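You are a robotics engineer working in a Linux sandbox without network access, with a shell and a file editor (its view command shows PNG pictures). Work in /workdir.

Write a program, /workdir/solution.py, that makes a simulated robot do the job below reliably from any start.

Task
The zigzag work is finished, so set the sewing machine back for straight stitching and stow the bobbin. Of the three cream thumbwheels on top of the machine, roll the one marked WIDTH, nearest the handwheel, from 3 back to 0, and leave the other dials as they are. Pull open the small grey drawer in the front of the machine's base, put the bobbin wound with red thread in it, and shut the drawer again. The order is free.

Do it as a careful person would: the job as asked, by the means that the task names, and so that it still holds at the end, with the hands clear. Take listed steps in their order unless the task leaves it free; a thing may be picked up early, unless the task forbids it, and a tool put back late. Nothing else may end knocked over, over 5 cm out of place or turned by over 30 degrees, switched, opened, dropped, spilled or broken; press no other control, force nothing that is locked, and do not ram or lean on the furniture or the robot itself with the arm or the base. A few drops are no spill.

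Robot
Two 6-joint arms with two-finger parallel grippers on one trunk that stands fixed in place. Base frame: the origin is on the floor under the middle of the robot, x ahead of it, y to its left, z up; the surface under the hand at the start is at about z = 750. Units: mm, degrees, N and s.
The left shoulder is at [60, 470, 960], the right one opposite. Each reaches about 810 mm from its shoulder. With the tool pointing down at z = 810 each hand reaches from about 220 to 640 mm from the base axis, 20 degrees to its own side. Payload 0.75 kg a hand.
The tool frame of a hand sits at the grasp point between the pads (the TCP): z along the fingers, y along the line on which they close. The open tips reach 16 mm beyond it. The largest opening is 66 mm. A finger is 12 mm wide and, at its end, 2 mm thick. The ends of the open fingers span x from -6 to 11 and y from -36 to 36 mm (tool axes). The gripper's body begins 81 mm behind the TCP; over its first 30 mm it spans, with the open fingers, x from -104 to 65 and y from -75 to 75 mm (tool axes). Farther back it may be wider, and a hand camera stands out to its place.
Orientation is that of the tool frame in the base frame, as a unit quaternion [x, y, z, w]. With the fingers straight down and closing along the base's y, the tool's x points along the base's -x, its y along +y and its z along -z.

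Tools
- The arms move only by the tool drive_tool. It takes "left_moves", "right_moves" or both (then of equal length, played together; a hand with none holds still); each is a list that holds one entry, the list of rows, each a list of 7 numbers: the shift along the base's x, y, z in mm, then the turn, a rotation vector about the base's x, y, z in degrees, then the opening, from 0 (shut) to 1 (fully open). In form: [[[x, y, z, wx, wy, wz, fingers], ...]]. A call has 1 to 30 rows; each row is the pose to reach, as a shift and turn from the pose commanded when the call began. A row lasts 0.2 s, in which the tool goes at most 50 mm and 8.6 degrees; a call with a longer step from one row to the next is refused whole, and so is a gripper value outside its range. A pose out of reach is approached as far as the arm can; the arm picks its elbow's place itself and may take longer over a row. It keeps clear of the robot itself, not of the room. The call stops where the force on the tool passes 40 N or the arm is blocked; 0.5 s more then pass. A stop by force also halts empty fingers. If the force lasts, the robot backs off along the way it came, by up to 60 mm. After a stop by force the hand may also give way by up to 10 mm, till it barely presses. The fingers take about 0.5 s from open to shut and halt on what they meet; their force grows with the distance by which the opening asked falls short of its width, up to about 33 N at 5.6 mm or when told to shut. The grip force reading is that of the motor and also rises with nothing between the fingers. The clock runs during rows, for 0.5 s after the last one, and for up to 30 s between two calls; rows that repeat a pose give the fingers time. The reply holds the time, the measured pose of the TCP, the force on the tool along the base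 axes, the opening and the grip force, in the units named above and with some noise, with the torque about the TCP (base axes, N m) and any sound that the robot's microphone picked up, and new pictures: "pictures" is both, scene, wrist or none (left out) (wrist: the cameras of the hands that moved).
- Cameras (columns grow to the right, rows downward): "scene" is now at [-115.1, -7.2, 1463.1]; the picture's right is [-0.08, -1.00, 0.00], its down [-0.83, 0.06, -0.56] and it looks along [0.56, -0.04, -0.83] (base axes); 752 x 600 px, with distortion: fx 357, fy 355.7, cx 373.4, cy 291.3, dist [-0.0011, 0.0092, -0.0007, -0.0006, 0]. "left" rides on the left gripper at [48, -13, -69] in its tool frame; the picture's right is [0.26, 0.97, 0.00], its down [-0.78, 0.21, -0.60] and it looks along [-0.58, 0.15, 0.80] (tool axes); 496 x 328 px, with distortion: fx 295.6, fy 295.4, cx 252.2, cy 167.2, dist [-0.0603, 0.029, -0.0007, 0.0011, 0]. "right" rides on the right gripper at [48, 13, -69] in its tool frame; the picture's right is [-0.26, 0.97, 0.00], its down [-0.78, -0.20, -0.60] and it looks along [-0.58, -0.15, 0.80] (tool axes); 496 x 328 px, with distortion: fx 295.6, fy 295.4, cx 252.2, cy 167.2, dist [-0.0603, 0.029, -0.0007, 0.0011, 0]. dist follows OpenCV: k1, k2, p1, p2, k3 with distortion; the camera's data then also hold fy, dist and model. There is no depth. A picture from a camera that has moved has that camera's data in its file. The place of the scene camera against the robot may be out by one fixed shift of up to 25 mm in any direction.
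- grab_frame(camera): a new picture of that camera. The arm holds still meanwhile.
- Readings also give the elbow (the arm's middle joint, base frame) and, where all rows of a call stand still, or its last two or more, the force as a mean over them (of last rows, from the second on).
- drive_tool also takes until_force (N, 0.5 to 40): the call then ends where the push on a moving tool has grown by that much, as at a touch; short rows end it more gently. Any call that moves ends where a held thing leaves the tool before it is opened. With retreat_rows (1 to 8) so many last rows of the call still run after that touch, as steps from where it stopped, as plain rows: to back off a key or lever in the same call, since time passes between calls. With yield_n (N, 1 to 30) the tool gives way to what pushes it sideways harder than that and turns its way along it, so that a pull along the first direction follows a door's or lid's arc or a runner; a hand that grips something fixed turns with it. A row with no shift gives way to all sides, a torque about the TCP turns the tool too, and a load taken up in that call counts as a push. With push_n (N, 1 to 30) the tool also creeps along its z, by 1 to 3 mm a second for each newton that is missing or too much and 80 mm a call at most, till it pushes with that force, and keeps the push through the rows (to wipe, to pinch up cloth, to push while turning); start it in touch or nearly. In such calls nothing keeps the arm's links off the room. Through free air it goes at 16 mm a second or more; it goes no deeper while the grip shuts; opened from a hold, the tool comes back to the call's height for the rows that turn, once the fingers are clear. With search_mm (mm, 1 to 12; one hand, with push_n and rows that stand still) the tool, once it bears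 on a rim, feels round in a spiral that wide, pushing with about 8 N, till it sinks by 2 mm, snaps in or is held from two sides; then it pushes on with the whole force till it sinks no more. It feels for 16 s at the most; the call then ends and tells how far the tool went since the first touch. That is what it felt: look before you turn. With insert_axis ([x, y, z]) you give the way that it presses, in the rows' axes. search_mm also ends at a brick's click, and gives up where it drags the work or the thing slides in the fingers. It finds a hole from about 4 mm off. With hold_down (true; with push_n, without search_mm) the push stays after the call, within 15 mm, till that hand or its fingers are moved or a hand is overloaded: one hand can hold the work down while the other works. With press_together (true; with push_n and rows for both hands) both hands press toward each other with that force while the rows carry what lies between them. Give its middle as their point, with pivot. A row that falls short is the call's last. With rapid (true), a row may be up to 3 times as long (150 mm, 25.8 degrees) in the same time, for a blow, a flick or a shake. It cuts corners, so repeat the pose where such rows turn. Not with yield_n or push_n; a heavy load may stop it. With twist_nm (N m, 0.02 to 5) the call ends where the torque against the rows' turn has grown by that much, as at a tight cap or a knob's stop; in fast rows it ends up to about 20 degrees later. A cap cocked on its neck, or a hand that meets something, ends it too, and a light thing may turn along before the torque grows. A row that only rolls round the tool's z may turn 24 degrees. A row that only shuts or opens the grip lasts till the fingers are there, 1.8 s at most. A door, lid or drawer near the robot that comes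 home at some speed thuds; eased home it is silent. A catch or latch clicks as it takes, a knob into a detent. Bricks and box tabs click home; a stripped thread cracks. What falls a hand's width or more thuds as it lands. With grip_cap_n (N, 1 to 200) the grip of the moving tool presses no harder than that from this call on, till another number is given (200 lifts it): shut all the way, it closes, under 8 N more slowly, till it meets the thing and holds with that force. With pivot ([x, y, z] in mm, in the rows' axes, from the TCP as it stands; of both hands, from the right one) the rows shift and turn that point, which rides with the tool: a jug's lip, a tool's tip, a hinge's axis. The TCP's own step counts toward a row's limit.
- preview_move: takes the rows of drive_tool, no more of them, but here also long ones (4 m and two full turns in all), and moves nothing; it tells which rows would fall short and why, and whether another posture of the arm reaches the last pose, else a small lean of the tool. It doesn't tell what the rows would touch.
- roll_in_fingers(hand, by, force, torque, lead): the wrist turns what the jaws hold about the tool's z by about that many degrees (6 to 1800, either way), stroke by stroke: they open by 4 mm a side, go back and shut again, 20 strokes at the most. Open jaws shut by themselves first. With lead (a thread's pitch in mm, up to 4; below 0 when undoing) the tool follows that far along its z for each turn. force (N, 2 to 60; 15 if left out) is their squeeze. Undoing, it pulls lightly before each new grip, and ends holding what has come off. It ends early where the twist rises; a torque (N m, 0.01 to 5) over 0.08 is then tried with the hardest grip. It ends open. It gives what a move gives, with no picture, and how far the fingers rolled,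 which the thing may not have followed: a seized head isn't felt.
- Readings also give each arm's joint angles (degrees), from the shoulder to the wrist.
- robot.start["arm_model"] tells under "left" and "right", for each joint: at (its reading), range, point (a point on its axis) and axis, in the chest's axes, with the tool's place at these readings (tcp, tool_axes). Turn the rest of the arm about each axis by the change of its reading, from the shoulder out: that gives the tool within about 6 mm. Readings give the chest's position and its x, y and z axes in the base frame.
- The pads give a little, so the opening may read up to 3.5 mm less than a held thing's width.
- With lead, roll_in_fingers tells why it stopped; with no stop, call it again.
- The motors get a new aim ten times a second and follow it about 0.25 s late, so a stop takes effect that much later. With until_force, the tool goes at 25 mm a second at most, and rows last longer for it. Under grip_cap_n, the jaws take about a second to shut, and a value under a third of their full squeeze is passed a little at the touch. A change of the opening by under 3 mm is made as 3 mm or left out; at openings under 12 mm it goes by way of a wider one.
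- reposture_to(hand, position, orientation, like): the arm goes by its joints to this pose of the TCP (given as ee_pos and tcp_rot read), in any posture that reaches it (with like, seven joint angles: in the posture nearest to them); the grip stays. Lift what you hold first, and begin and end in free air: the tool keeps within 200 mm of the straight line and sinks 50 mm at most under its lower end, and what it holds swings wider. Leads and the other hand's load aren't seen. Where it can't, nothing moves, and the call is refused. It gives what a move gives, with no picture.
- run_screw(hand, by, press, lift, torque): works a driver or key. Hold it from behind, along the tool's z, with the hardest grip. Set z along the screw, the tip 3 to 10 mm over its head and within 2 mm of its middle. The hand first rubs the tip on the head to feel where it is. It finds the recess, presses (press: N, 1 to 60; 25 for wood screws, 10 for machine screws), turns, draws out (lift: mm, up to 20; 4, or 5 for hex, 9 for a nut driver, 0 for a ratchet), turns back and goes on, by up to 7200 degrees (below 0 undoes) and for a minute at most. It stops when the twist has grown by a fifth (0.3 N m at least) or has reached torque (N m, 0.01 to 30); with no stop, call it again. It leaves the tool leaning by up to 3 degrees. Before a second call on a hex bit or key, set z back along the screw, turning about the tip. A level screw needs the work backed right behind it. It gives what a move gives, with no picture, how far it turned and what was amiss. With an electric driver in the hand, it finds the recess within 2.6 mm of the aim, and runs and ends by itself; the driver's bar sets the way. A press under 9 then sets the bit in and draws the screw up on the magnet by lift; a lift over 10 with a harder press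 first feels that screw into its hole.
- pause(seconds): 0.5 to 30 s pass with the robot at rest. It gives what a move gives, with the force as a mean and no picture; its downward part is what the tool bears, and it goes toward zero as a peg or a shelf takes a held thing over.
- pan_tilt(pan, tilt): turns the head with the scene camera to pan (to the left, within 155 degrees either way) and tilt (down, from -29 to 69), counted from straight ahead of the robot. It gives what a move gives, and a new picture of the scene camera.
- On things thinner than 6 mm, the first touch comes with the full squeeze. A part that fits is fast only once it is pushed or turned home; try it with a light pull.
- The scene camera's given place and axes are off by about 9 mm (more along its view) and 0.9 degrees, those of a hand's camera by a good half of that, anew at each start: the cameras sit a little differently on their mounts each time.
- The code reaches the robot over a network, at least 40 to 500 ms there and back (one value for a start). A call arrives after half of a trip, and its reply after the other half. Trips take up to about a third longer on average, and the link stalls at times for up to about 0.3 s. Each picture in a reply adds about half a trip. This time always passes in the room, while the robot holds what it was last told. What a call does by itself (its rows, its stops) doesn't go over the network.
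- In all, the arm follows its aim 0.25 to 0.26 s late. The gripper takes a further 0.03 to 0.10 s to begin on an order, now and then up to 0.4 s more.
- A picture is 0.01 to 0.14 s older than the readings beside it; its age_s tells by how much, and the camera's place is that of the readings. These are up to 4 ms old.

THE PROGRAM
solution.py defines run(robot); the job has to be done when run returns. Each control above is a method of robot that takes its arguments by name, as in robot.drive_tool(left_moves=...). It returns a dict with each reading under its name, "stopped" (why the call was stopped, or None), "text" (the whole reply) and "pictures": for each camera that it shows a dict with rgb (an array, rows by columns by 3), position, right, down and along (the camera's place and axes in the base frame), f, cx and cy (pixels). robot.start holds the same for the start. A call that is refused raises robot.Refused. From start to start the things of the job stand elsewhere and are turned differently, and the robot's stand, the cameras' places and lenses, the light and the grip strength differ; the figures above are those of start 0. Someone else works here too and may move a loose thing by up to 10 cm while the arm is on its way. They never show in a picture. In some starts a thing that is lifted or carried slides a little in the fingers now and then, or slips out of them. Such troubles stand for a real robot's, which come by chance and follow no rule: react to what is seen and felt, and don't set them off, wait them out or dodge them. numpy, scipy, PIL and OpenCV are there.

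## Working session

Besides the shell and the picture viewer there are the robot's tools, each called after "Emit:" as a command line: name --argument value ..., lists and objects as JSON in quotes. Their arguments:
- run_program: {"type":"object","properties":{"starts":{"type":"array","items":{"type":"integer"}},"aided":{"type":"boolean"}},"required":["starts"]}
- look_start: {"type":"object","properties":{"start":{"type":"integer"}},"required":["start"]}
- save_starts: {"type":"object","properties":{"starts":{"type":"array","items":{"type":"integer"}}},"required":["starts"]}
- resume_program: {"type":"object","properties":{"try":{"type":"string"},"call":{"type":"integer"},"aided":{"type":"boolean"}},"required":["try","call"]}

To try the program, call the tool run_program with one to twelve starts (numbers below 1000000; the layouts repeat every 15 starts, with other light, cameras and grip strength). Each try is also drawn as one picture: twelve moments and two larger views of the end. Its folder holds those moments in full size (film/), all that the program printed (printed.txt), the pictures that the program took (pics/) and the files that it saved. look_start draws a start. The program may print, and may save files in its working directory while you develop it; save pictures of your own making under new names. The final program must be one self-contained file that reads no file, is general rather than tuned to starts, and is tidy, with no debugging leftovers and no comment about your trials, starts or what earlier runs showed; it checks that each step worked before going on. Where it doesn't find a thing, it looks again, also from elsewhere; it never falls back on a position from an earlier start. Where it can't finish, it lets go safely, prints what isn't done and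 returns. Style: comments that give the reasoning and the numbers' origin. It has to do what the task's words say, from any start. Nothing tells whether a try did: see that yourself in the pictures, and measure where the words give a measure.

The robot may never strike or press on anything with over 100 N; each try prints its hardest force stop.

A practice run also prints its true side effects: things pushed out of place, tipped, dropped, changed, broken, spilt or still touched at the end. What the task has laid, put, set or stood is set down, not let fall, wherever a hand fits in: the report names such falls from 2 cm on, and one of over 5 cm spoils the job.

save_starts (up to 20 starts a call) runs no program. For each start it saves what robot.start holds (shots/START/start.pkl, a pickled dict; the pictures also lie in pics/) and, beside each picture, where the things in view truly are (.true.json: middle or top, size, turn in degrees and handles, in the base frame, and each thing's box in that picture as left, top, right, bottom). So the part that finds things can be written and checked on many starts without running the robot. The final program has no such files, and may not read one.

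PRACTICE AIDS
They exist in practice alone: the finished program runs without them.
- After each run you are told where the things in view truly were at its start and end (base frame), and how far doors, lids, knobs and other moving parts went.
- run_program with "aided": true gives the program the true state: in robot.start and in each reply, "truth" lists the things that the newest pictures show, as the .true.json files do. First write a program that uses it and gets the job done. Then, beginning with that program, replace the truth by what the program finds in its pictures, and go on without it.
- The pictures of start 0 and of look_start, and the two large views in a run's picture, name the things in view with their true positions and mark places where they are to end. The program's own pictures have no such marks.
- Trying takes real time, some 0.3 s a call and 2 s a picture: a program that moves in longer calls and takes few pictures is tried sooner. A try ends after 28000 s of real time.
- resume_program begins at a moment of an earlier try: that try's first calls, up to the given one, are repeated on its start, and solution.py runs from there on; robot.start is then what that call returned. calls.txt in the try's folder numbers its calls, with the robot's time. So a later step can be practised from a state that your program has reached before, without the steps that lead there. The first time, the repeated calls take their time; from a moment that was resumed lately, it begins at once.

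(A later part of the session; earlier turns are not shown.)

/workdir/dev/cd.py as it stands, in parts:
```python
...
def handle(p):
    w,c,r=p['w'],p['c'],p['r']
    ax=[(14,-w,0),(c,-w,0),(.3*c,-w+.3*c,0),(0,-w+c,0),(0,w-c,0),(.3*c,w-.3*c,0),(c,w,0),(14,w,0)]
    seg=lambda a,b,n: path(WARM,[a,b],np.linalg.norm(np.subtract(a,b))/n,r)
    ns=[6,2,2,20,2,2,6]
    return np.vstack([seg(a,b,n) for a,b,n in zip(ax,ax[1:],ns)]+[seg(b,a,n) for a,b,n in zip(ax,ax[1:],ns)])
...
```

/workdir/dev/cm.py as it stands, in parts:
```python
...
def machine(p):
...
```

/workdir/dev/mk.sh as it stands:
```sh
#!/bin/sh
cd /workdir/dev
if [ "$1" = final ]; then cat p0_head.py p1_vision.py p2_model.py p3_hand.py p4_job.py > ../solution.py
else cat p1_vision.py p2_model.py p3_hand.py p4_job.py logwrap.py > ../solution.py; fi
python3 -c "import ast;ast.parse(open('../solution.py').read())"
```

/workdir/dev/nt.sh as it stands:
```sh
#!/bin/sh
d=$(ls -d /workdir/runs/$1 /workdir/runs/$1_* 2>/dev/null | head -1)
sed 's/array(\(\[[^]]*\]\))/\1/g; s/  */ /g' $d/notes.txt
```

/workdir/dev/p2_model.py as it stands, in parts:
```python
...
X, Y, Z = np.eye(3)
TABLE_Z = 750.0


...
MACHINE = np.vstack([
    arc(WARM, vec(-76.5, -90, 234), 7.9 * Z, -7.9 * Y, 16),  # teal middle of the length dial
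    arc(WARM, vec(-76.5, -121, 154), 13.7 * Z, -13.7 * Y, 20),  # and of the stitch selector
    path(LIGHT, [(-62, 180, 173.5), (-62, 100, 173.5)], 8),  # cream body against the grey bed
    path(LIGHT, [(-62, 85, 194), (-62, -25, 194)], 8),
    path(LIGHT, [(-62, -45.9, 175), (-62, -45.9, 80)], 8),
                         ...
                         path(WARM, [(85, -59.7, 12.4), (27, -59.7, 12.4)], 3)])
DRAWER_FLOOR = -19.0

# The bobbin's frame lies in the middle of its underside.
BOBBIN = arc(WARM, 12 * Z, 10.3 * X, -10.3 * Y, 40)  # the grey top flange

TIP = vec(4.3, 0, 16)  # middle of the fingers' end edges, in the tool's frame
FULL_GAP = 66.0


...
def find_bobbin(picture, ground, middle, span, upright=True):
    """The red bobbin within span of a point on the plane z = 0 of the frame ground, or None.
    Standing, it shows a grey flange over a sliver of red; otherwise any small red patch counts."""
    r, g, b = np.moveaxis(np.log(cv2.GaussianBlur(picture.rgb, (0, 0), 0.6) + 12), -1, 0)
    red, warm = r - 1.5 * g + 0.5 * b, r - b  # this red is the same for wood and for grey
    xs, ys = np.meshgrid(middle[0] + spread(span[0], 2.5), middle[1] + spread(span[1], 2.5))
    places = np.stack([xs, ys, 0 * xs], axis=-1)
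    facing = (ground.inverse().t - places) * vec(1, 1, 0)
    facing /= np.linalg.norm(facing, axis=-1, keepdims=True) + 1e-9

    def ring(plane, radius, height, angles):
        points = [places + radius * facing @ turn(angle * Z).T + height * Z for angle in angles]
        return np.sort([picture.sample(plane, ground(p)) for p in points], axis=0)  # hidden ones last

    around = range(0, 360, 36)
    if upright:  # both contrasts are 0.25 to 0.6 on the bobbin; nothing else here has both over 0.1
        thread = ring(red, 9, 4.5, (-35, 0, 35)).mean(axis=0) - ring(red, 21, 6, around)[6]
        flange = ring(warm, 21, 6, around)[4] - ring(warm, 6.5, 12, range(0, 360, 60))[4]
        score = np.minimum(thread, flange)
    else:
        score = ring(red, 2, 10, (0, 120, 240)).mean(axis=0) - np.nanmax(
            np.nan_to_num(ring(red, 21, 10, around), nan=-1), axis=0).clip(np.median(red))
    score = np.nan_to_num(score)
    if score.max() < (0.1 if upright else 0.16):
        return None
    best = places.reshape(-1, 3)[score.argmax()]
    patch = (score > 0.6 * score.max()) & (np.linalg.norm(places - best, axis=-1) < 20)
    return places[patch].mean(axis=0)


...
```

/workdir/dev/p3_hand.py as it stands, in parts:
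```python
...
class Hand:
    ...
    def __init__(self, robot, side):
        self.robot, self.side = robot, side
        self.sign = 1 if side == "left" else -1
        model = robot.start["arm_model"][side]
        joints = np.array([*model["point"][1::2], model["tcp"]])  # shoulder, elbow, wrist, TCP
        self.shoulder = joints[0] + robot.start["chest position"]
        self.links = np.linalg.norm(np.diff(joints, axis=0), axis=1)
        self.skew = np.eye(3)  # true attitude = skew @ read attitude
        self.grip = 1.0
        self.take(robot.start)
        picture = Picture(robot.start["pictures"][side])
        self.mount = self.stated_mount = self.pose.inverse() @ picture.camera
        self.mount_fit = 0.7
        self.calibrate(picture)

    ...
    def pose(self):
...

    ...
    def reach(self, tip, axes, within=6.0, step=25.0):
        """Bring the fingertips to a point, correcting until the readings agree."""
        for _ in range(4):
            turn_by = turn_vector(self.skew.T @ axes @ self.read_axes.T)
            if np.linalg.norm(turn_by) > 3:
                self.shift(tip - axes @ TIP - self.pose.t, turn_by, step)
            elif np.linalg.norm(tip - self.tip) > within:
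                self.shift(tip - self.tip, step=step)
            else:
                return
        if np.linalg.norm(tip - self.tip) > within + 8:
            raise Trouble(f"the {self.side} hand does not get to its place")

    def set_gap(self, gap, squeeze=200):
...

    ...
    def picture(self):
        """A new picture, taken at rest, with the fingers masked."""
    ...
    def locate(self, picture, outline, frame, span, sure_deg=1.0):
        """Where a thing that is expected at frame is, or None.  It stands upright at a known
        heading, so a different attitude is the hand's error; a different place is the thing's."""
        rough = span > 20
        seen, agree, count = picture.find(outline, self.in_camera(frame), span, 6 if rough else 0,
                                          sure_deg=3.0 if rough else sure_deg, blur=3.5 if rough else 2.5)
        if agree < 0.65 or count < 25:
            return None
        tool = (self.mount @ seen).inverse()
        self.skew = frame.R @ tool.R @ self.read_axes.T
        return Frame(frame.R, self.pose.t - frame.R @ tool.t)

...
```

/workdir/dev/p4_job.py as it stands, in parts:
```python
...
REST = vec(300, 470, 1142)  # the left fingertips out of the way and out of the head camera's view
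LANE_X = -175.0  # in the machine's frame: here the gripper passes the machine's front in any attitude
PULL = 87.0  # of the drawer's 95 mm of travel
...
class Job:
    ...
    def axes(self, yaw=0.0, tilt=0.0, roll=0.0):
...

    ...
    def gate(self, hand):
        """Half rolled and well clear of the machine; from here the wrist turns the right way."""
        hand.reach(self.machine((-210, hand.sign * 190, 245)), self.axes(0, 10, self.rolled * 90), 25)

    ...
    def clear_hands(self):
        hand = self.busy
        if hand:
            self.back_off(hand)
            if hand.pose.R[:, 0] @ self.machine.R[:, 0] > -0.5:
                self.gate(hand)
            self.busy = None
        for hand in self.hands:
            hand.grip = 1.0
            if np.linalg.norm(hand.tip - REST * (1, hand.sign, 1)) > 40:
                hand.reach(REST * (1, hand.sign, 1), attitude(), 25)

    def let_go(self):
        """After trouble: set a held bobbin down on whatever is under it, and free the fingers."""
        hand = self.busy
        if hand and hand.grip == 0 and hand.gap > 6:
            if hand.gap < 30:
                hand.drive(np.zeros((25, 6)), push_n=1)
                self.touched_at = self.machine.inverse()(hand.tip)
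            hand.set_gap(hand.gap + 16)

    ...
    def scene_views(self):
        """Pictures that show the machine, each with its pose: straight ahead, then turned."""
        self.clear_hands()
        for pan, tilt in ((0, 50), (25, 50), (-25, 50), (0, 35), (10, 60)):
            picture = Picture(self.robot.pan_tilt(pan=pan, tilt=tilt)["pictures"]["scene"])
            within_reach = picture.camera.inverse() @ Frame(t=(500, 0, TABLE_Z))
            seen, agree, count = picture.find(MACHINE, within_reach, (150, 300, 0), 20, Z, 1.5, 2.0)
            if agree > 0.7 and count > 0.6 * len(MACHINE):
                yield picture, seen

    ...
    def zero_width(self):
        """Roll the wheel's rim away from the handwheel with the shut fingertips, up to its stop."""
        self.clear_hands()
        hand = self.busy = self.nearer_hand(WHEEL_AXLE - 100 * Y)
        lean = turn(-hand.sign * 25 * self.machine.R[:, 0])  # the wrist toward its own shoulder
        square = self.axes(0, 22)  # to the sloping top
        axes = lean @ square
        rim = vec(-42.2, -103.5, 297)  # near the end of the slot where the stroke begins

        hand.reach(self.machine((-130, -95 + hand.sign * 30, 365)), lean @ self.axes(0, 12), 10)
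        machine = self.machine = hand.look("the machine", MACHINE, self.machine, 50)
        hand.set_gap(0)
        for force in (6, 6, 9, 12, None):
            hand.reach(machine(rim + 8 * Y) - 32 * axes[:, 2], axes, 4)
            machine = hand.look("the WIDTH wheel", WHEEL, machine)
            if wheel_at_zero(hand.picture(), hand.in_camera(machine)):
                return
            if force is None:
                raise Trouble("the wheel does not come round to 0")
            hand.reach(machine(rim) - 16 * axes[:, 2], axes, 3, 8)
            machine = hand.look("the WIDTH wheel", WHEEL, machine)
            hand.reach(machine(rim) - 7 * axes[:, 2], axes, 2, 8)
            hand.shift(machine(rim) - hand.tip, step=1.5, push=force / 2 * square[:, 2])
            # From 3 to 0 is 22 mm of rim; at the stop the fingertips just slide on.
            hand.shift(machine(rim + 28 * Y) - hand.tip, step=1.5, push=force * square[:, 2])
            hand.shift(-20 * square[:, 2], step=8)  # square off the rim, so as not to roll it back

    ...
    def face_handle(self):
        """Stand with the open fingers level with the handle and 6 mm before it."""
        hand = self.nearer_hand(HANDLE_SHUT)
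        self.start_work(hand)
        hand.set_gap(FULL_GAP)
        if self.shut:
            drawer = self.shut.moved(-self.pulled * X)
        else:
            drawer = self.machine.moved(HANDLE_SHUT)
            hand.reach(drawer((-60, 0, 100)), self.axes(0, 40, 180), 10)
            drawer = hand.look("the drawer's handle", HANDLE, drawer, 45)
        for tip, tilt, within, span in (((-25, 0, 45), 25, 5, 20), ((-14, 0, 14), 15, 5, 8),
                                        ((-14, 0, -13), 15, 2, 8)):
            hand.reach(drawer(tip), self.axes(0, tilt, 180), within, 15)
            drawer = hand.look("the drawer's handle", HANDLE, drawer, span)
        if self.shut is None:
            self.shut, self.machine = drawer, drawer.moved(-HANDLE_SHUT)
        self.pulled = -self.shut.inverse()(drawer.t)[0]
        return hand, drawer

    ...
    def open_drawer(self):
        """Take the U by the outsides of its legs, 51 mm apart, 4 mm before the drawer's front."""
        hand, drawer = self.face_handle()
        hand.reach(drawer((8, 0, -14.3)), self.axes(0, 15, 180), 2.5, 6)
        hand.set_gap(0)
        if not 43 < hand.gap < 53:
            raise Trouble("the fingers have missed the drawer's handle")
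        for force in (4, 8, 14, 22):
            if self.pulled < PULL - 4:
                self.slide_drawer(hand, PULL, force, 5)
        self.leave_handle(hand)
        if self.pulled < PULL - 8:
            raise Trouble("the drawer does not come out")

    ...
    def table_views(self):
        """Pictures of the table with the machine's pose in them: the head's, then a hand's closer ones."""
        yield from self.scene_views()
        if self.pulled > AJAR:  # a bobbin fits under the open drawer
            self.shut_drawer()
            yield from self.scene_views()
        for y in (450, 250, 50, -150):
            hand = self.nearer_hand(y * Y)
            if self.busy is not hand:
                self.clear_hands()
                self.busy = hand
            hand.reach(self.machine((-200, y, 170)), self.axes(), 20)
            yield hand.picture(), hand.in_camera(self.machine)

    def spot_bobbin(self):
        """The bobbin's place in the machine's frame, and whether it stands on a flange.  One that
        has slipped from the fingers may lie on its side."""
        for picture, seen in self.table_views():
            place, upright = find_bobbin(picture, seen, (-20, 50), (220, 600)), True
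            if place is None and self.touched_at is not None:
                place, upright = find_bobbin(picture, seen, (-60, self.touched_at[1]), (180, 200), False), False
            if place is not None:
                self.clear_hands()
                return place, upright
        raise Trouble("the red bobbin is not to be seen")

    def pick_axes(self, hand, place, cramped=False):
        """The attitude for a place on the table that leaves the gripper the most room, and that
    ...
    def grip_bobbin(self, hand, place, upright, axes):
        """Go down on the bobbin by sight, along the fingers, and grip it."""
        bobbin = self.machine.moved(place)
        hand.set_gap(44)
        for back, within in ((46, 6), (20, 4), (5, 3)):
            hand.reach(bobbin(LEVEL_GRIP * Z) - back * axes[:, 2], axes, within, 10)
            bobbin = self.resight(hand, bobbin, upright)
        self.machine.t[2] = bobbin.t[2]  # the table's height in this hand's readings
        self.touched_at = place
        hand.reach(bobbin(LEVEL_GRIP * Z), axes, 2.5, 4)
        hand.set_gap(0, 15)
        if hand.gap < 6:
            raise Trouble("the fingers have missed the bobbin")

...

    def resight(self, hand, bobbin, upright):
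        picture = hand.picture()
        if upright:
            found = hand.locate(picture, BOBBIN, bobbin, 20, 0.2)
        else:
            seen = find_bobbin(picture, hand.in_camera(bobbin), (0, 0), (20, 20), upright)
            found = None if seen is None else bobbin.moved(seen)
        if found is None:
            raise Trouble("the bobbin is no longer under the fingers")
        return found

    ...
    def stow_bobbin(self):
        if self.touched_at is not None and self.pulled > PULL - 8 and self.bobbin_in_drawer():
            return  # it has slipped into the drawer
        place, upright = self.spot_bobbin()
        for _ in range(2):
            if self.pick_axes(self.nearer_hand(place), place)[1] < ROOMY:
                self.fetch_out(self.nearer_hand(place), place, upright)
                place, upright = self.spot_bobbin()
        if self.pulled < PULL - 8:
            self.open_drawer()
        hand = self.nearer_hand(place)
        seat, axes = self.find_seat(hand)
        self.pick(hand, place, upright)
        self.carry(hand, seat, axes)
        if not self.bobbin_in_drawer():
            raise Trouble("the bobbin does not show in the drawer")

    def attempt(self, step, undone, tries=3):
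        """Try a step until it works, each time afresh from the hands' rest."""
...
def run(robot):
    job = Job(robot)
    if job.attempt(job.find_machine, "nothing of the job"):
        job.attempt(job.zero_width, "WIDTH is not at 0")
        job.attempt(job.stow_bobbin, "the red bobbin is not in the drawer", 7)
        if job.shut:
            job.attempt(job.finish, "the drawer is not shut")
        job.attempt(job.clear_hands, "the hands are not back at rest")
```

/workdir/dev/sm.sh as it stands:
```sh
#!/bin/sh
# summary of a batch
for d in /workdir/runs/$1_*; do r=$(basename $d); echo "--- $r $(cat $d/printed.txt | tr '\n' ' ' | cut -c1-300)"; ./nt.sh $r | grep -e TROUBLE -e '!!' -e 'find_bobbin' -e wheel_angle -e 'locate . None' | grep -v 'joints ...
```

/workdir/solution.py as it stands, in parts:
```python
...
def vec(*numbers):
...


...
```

```bash
cd /workdir/dev && cat > p0_head.py <<'E'
"""Set the sewing machine's WIDTH wheel to 0 and stow the red bobbin in the machine's drawer.

The head camera finds the machine and the bobbin roughly.  The arms' readings and the cameras'
stated places are off by more than the wheel or the bobbin allow, so every touch is then aimed
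with the hand's own camera, which sees the thing and the fingers in one picture.  Each step is
checked in a picture; one that fails is begun afresh, and what stays undone is printed.

Units are mm, degrees and N.
"""
E
python3 - <<'E'
def edit(f,pairs):
    s=open(f).read()
    for a,b in pairs:
        assert s.count(a)==1,(f,a,s.count(a))
        s=s.replace(a,b)
    open(f,'w').write(s)
edit('p2_model.py',[
("    if upright:  # both contrasts are 0.25 to 0.6 on the bobbin; nothing else here has both over 0.1\n",
 "    if upright:  # the lesser contrast is 0.12 (far and steep) to 0.5 on the bobbin, under 0.1 elsewhere\n"),
("    else:\n        score = ring(red, 2,", "    else:  # redder than all round it, which a long red thing is not: 0.5 or more on the bobbin\n        score = ring(red, 2,"),
("    around = range(0, 360, 36)\n","    around = range(0, 360, 36)  # the rings of 21 mm lie clear of the bobbin, 20.6 wide and 12 high\n"),
("# The bobbin's frame lies in the middle of its underside.","# The bobbin's frame lies in the middle of its underside."),
("TIP = vec(4.3, 0, 16)  # middle of the fingers' end edges, in the tool's frame\nFULL_GAP = 66.0\n",
 "TIP = vec(4.3, 0, 16)  # middle of the fingers' end edges, in the tool's frame\nFULL_GAP = 66.0  # the gripper's largest opening\n"),
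("TABLE_Z = 750.0\n","TABLE_Z = 750.0  # in the base frame\n"),
("DRAWER_FLOOR = -19.0\n","DRAWER_FLOOR = -19.0  # the inside is 112 mm square, from x = 25 on\n"),
])
edit('p3_hand.py',[
("        self.mount_fit = 0.7\n","        self.mount_fit = 0.7  # the share of the fingers' outline that a better mount has to explain\n"),
("        if agree < 0.65 or count < 25:\n","        if agree < 0.65 or count < 25:  # a true fit explains 0.8 or more of the pieces in view\n"),
("""        \"\"\"Bring the fingertips to a point, correcting until the readings agree.\"\"\"
""","""        \"\"\"Bring the fingertips to a point, correcting until the readings agree.  Friction may
        leave them some mm short; more than 8 beyond the tolerance means that they are held up.\"\"\"
"""),
])
edit('p4_job.py',[
("LANE_X = -175.0  # in the machine's frame: here the gripper passes the machine's front in any attitude",
 "LANE_X = -175.0  # in the machine's frame: with the fingertips here the gripper is clear of its front"),
("""            if hand.pose.R[:, 0] @ self.machine.R[:, 0] > -0.5:
                self.gate(hand)
            self.busy = None
""","""            if hand.pose.R[:, 0] @ self.machine.R[:, 0] < -0.5:  # the camera is on our side, as at rest
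                self.rolled = 0
            self.gate(hand)
            self.busy = None
"""),
("""        \"\"\"Half rolled and well clear of the machine; from here the wrist turns the right way.\"\"\"
""","""        \"\"\"A place well clear of the machine between rest and work.  The last joint turns only 175
        degrees either way, so a hand that has to roll far is half rolled here, to the right side.\"\"\"
"""),
("self.machine((-200, y, 170)), self.axes(), 20)","self.machine((-205, y, 170)), self.axes(0, 7), 20)"),
("""            if hand.gap < 30:
""","""            if hand.gap < 30:  # the bobbin reads 11 to 19 mm, the handle 47
"""),
("""            if agree > 0.7 and count > 0.6 * len(MACHINE):
""","""            if agree > 0.7 and count > 0.6 * len(MACHINE):  # a true fit explains 0.9 of the outline
"""),
("""        for force in (6, 6, 9, 12, None):
""","""        for force in (6, 6, 9, 12, None):  # harder if the rim slips; the last round only looks
"""),
("""        for force in (4, 8, 14, 22):
""","""        for force in (4, 8, 14, 22):  # as lightly as will do: the machine stands loose
"""),
("""        \"\"\"Stand with the open fingers level with the handle and 6 mm before it.\"\"\"
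""","""        \"\"\"Go down by sight until the open fingers stand about 10 mm before the handle.\"\"\"
"""),
("""        hand.set_gap(44)
""","""        hand.set_gap(44)  # 12 mm to spare on each side
"""),
("""        hand.set_gap(0, 15)
""","""        hand.set_gap(0, 15)  # firm, yet gentle to thin plastic
"""),
("""    def resight(self, hand, bobbin, upright):
""","""    def resight(self, hand, bobbin, upright):
        \"\"\"From close above, a standing bobbin shows only its flange, a lying one its thread.\"\"\"
"""),
("""            place, upright = find_bobbin(picture, seen, (-20, 50), (220, 600)), True
""","""            place, upright = find_bobbin(picture, seen, (-20, 50), (220, 600)), True  # the arms' reach
"""),
("""        for _ in range(2):
            if self.pick_axes(""","""        for _ in range(2):  # from the far side of the drawer it takes two moves
            if self.pick_axes("""),
("""        job.attempt(job.stow_bobbin, "the red bobbin is not in the drawer", 7)
""","""        job.attempt(job.stow_bobbin, "the red bobbin is not in the drawer", 7)  # it may be moved or slip
"""),
])
E
./mk.sh final; python3 -m pyflakes ../solution.py 2>&1 | head; awk 'length>118 {print FILENAME": "FNR": "length}' ../solution.py; wc -l ../solution.py; python3 - <<'E'
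import ast,re
src=open('/workdir/solution.py').read(); t=ast.parse(src)
names=set()
for n in ast.walk(t):
    if isinstance(n,(ast.FunctionDef,ast.ClassDef)): names.add(n.name)
    if isinstance(n,ast.Name) and isinstance(n.ctx,ast.Store): names.add(n.id)
    if isinstance(n,ast.Attribute) and isinstance(n.ctx,ast.Store): names.add(n.attr)
    if isinstance(n,ast.arg): names.add(n.arg)
print([n for n in names if len(re.findall(r'\b'+n+r'\b',src))<2])
E
head -22 ../solution.py
```

```text
python3.13: No module named pyflakes
961 ../solution.py
['__call__', '__matmul__', 'run']
"""Set the sewing machine's WIDTH wheel to 0 and stow the red bobbin in the machine's drawer.

The head camera finds the machine and the bobbin roughly.  The arms' readings and the cameras'
stated places are off by more than the wheel or the bobbin allow, so every touch is then aimed
with the hand's own camera, which sees the thing and the fingers in one picture.  Each step is
checked in a picture; one that fails is begun afresh, and what stays undone is printed.

Units are mm, degrees and N.
"""
import contextlib
import itertools
import math

import cv2
import numpy as np
from scipy.spatial.transform import Rotation

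# ---------------------------------------------------------------- geometry


def vec(*numbers):
    return np.array(numbers, float)
```

```bash
cd /workdir/dev && ./mk.sh && sed -i 's/-e wheel_angle/-e wheel_at_zero/' sm.sh
```

```text
(no output)
```

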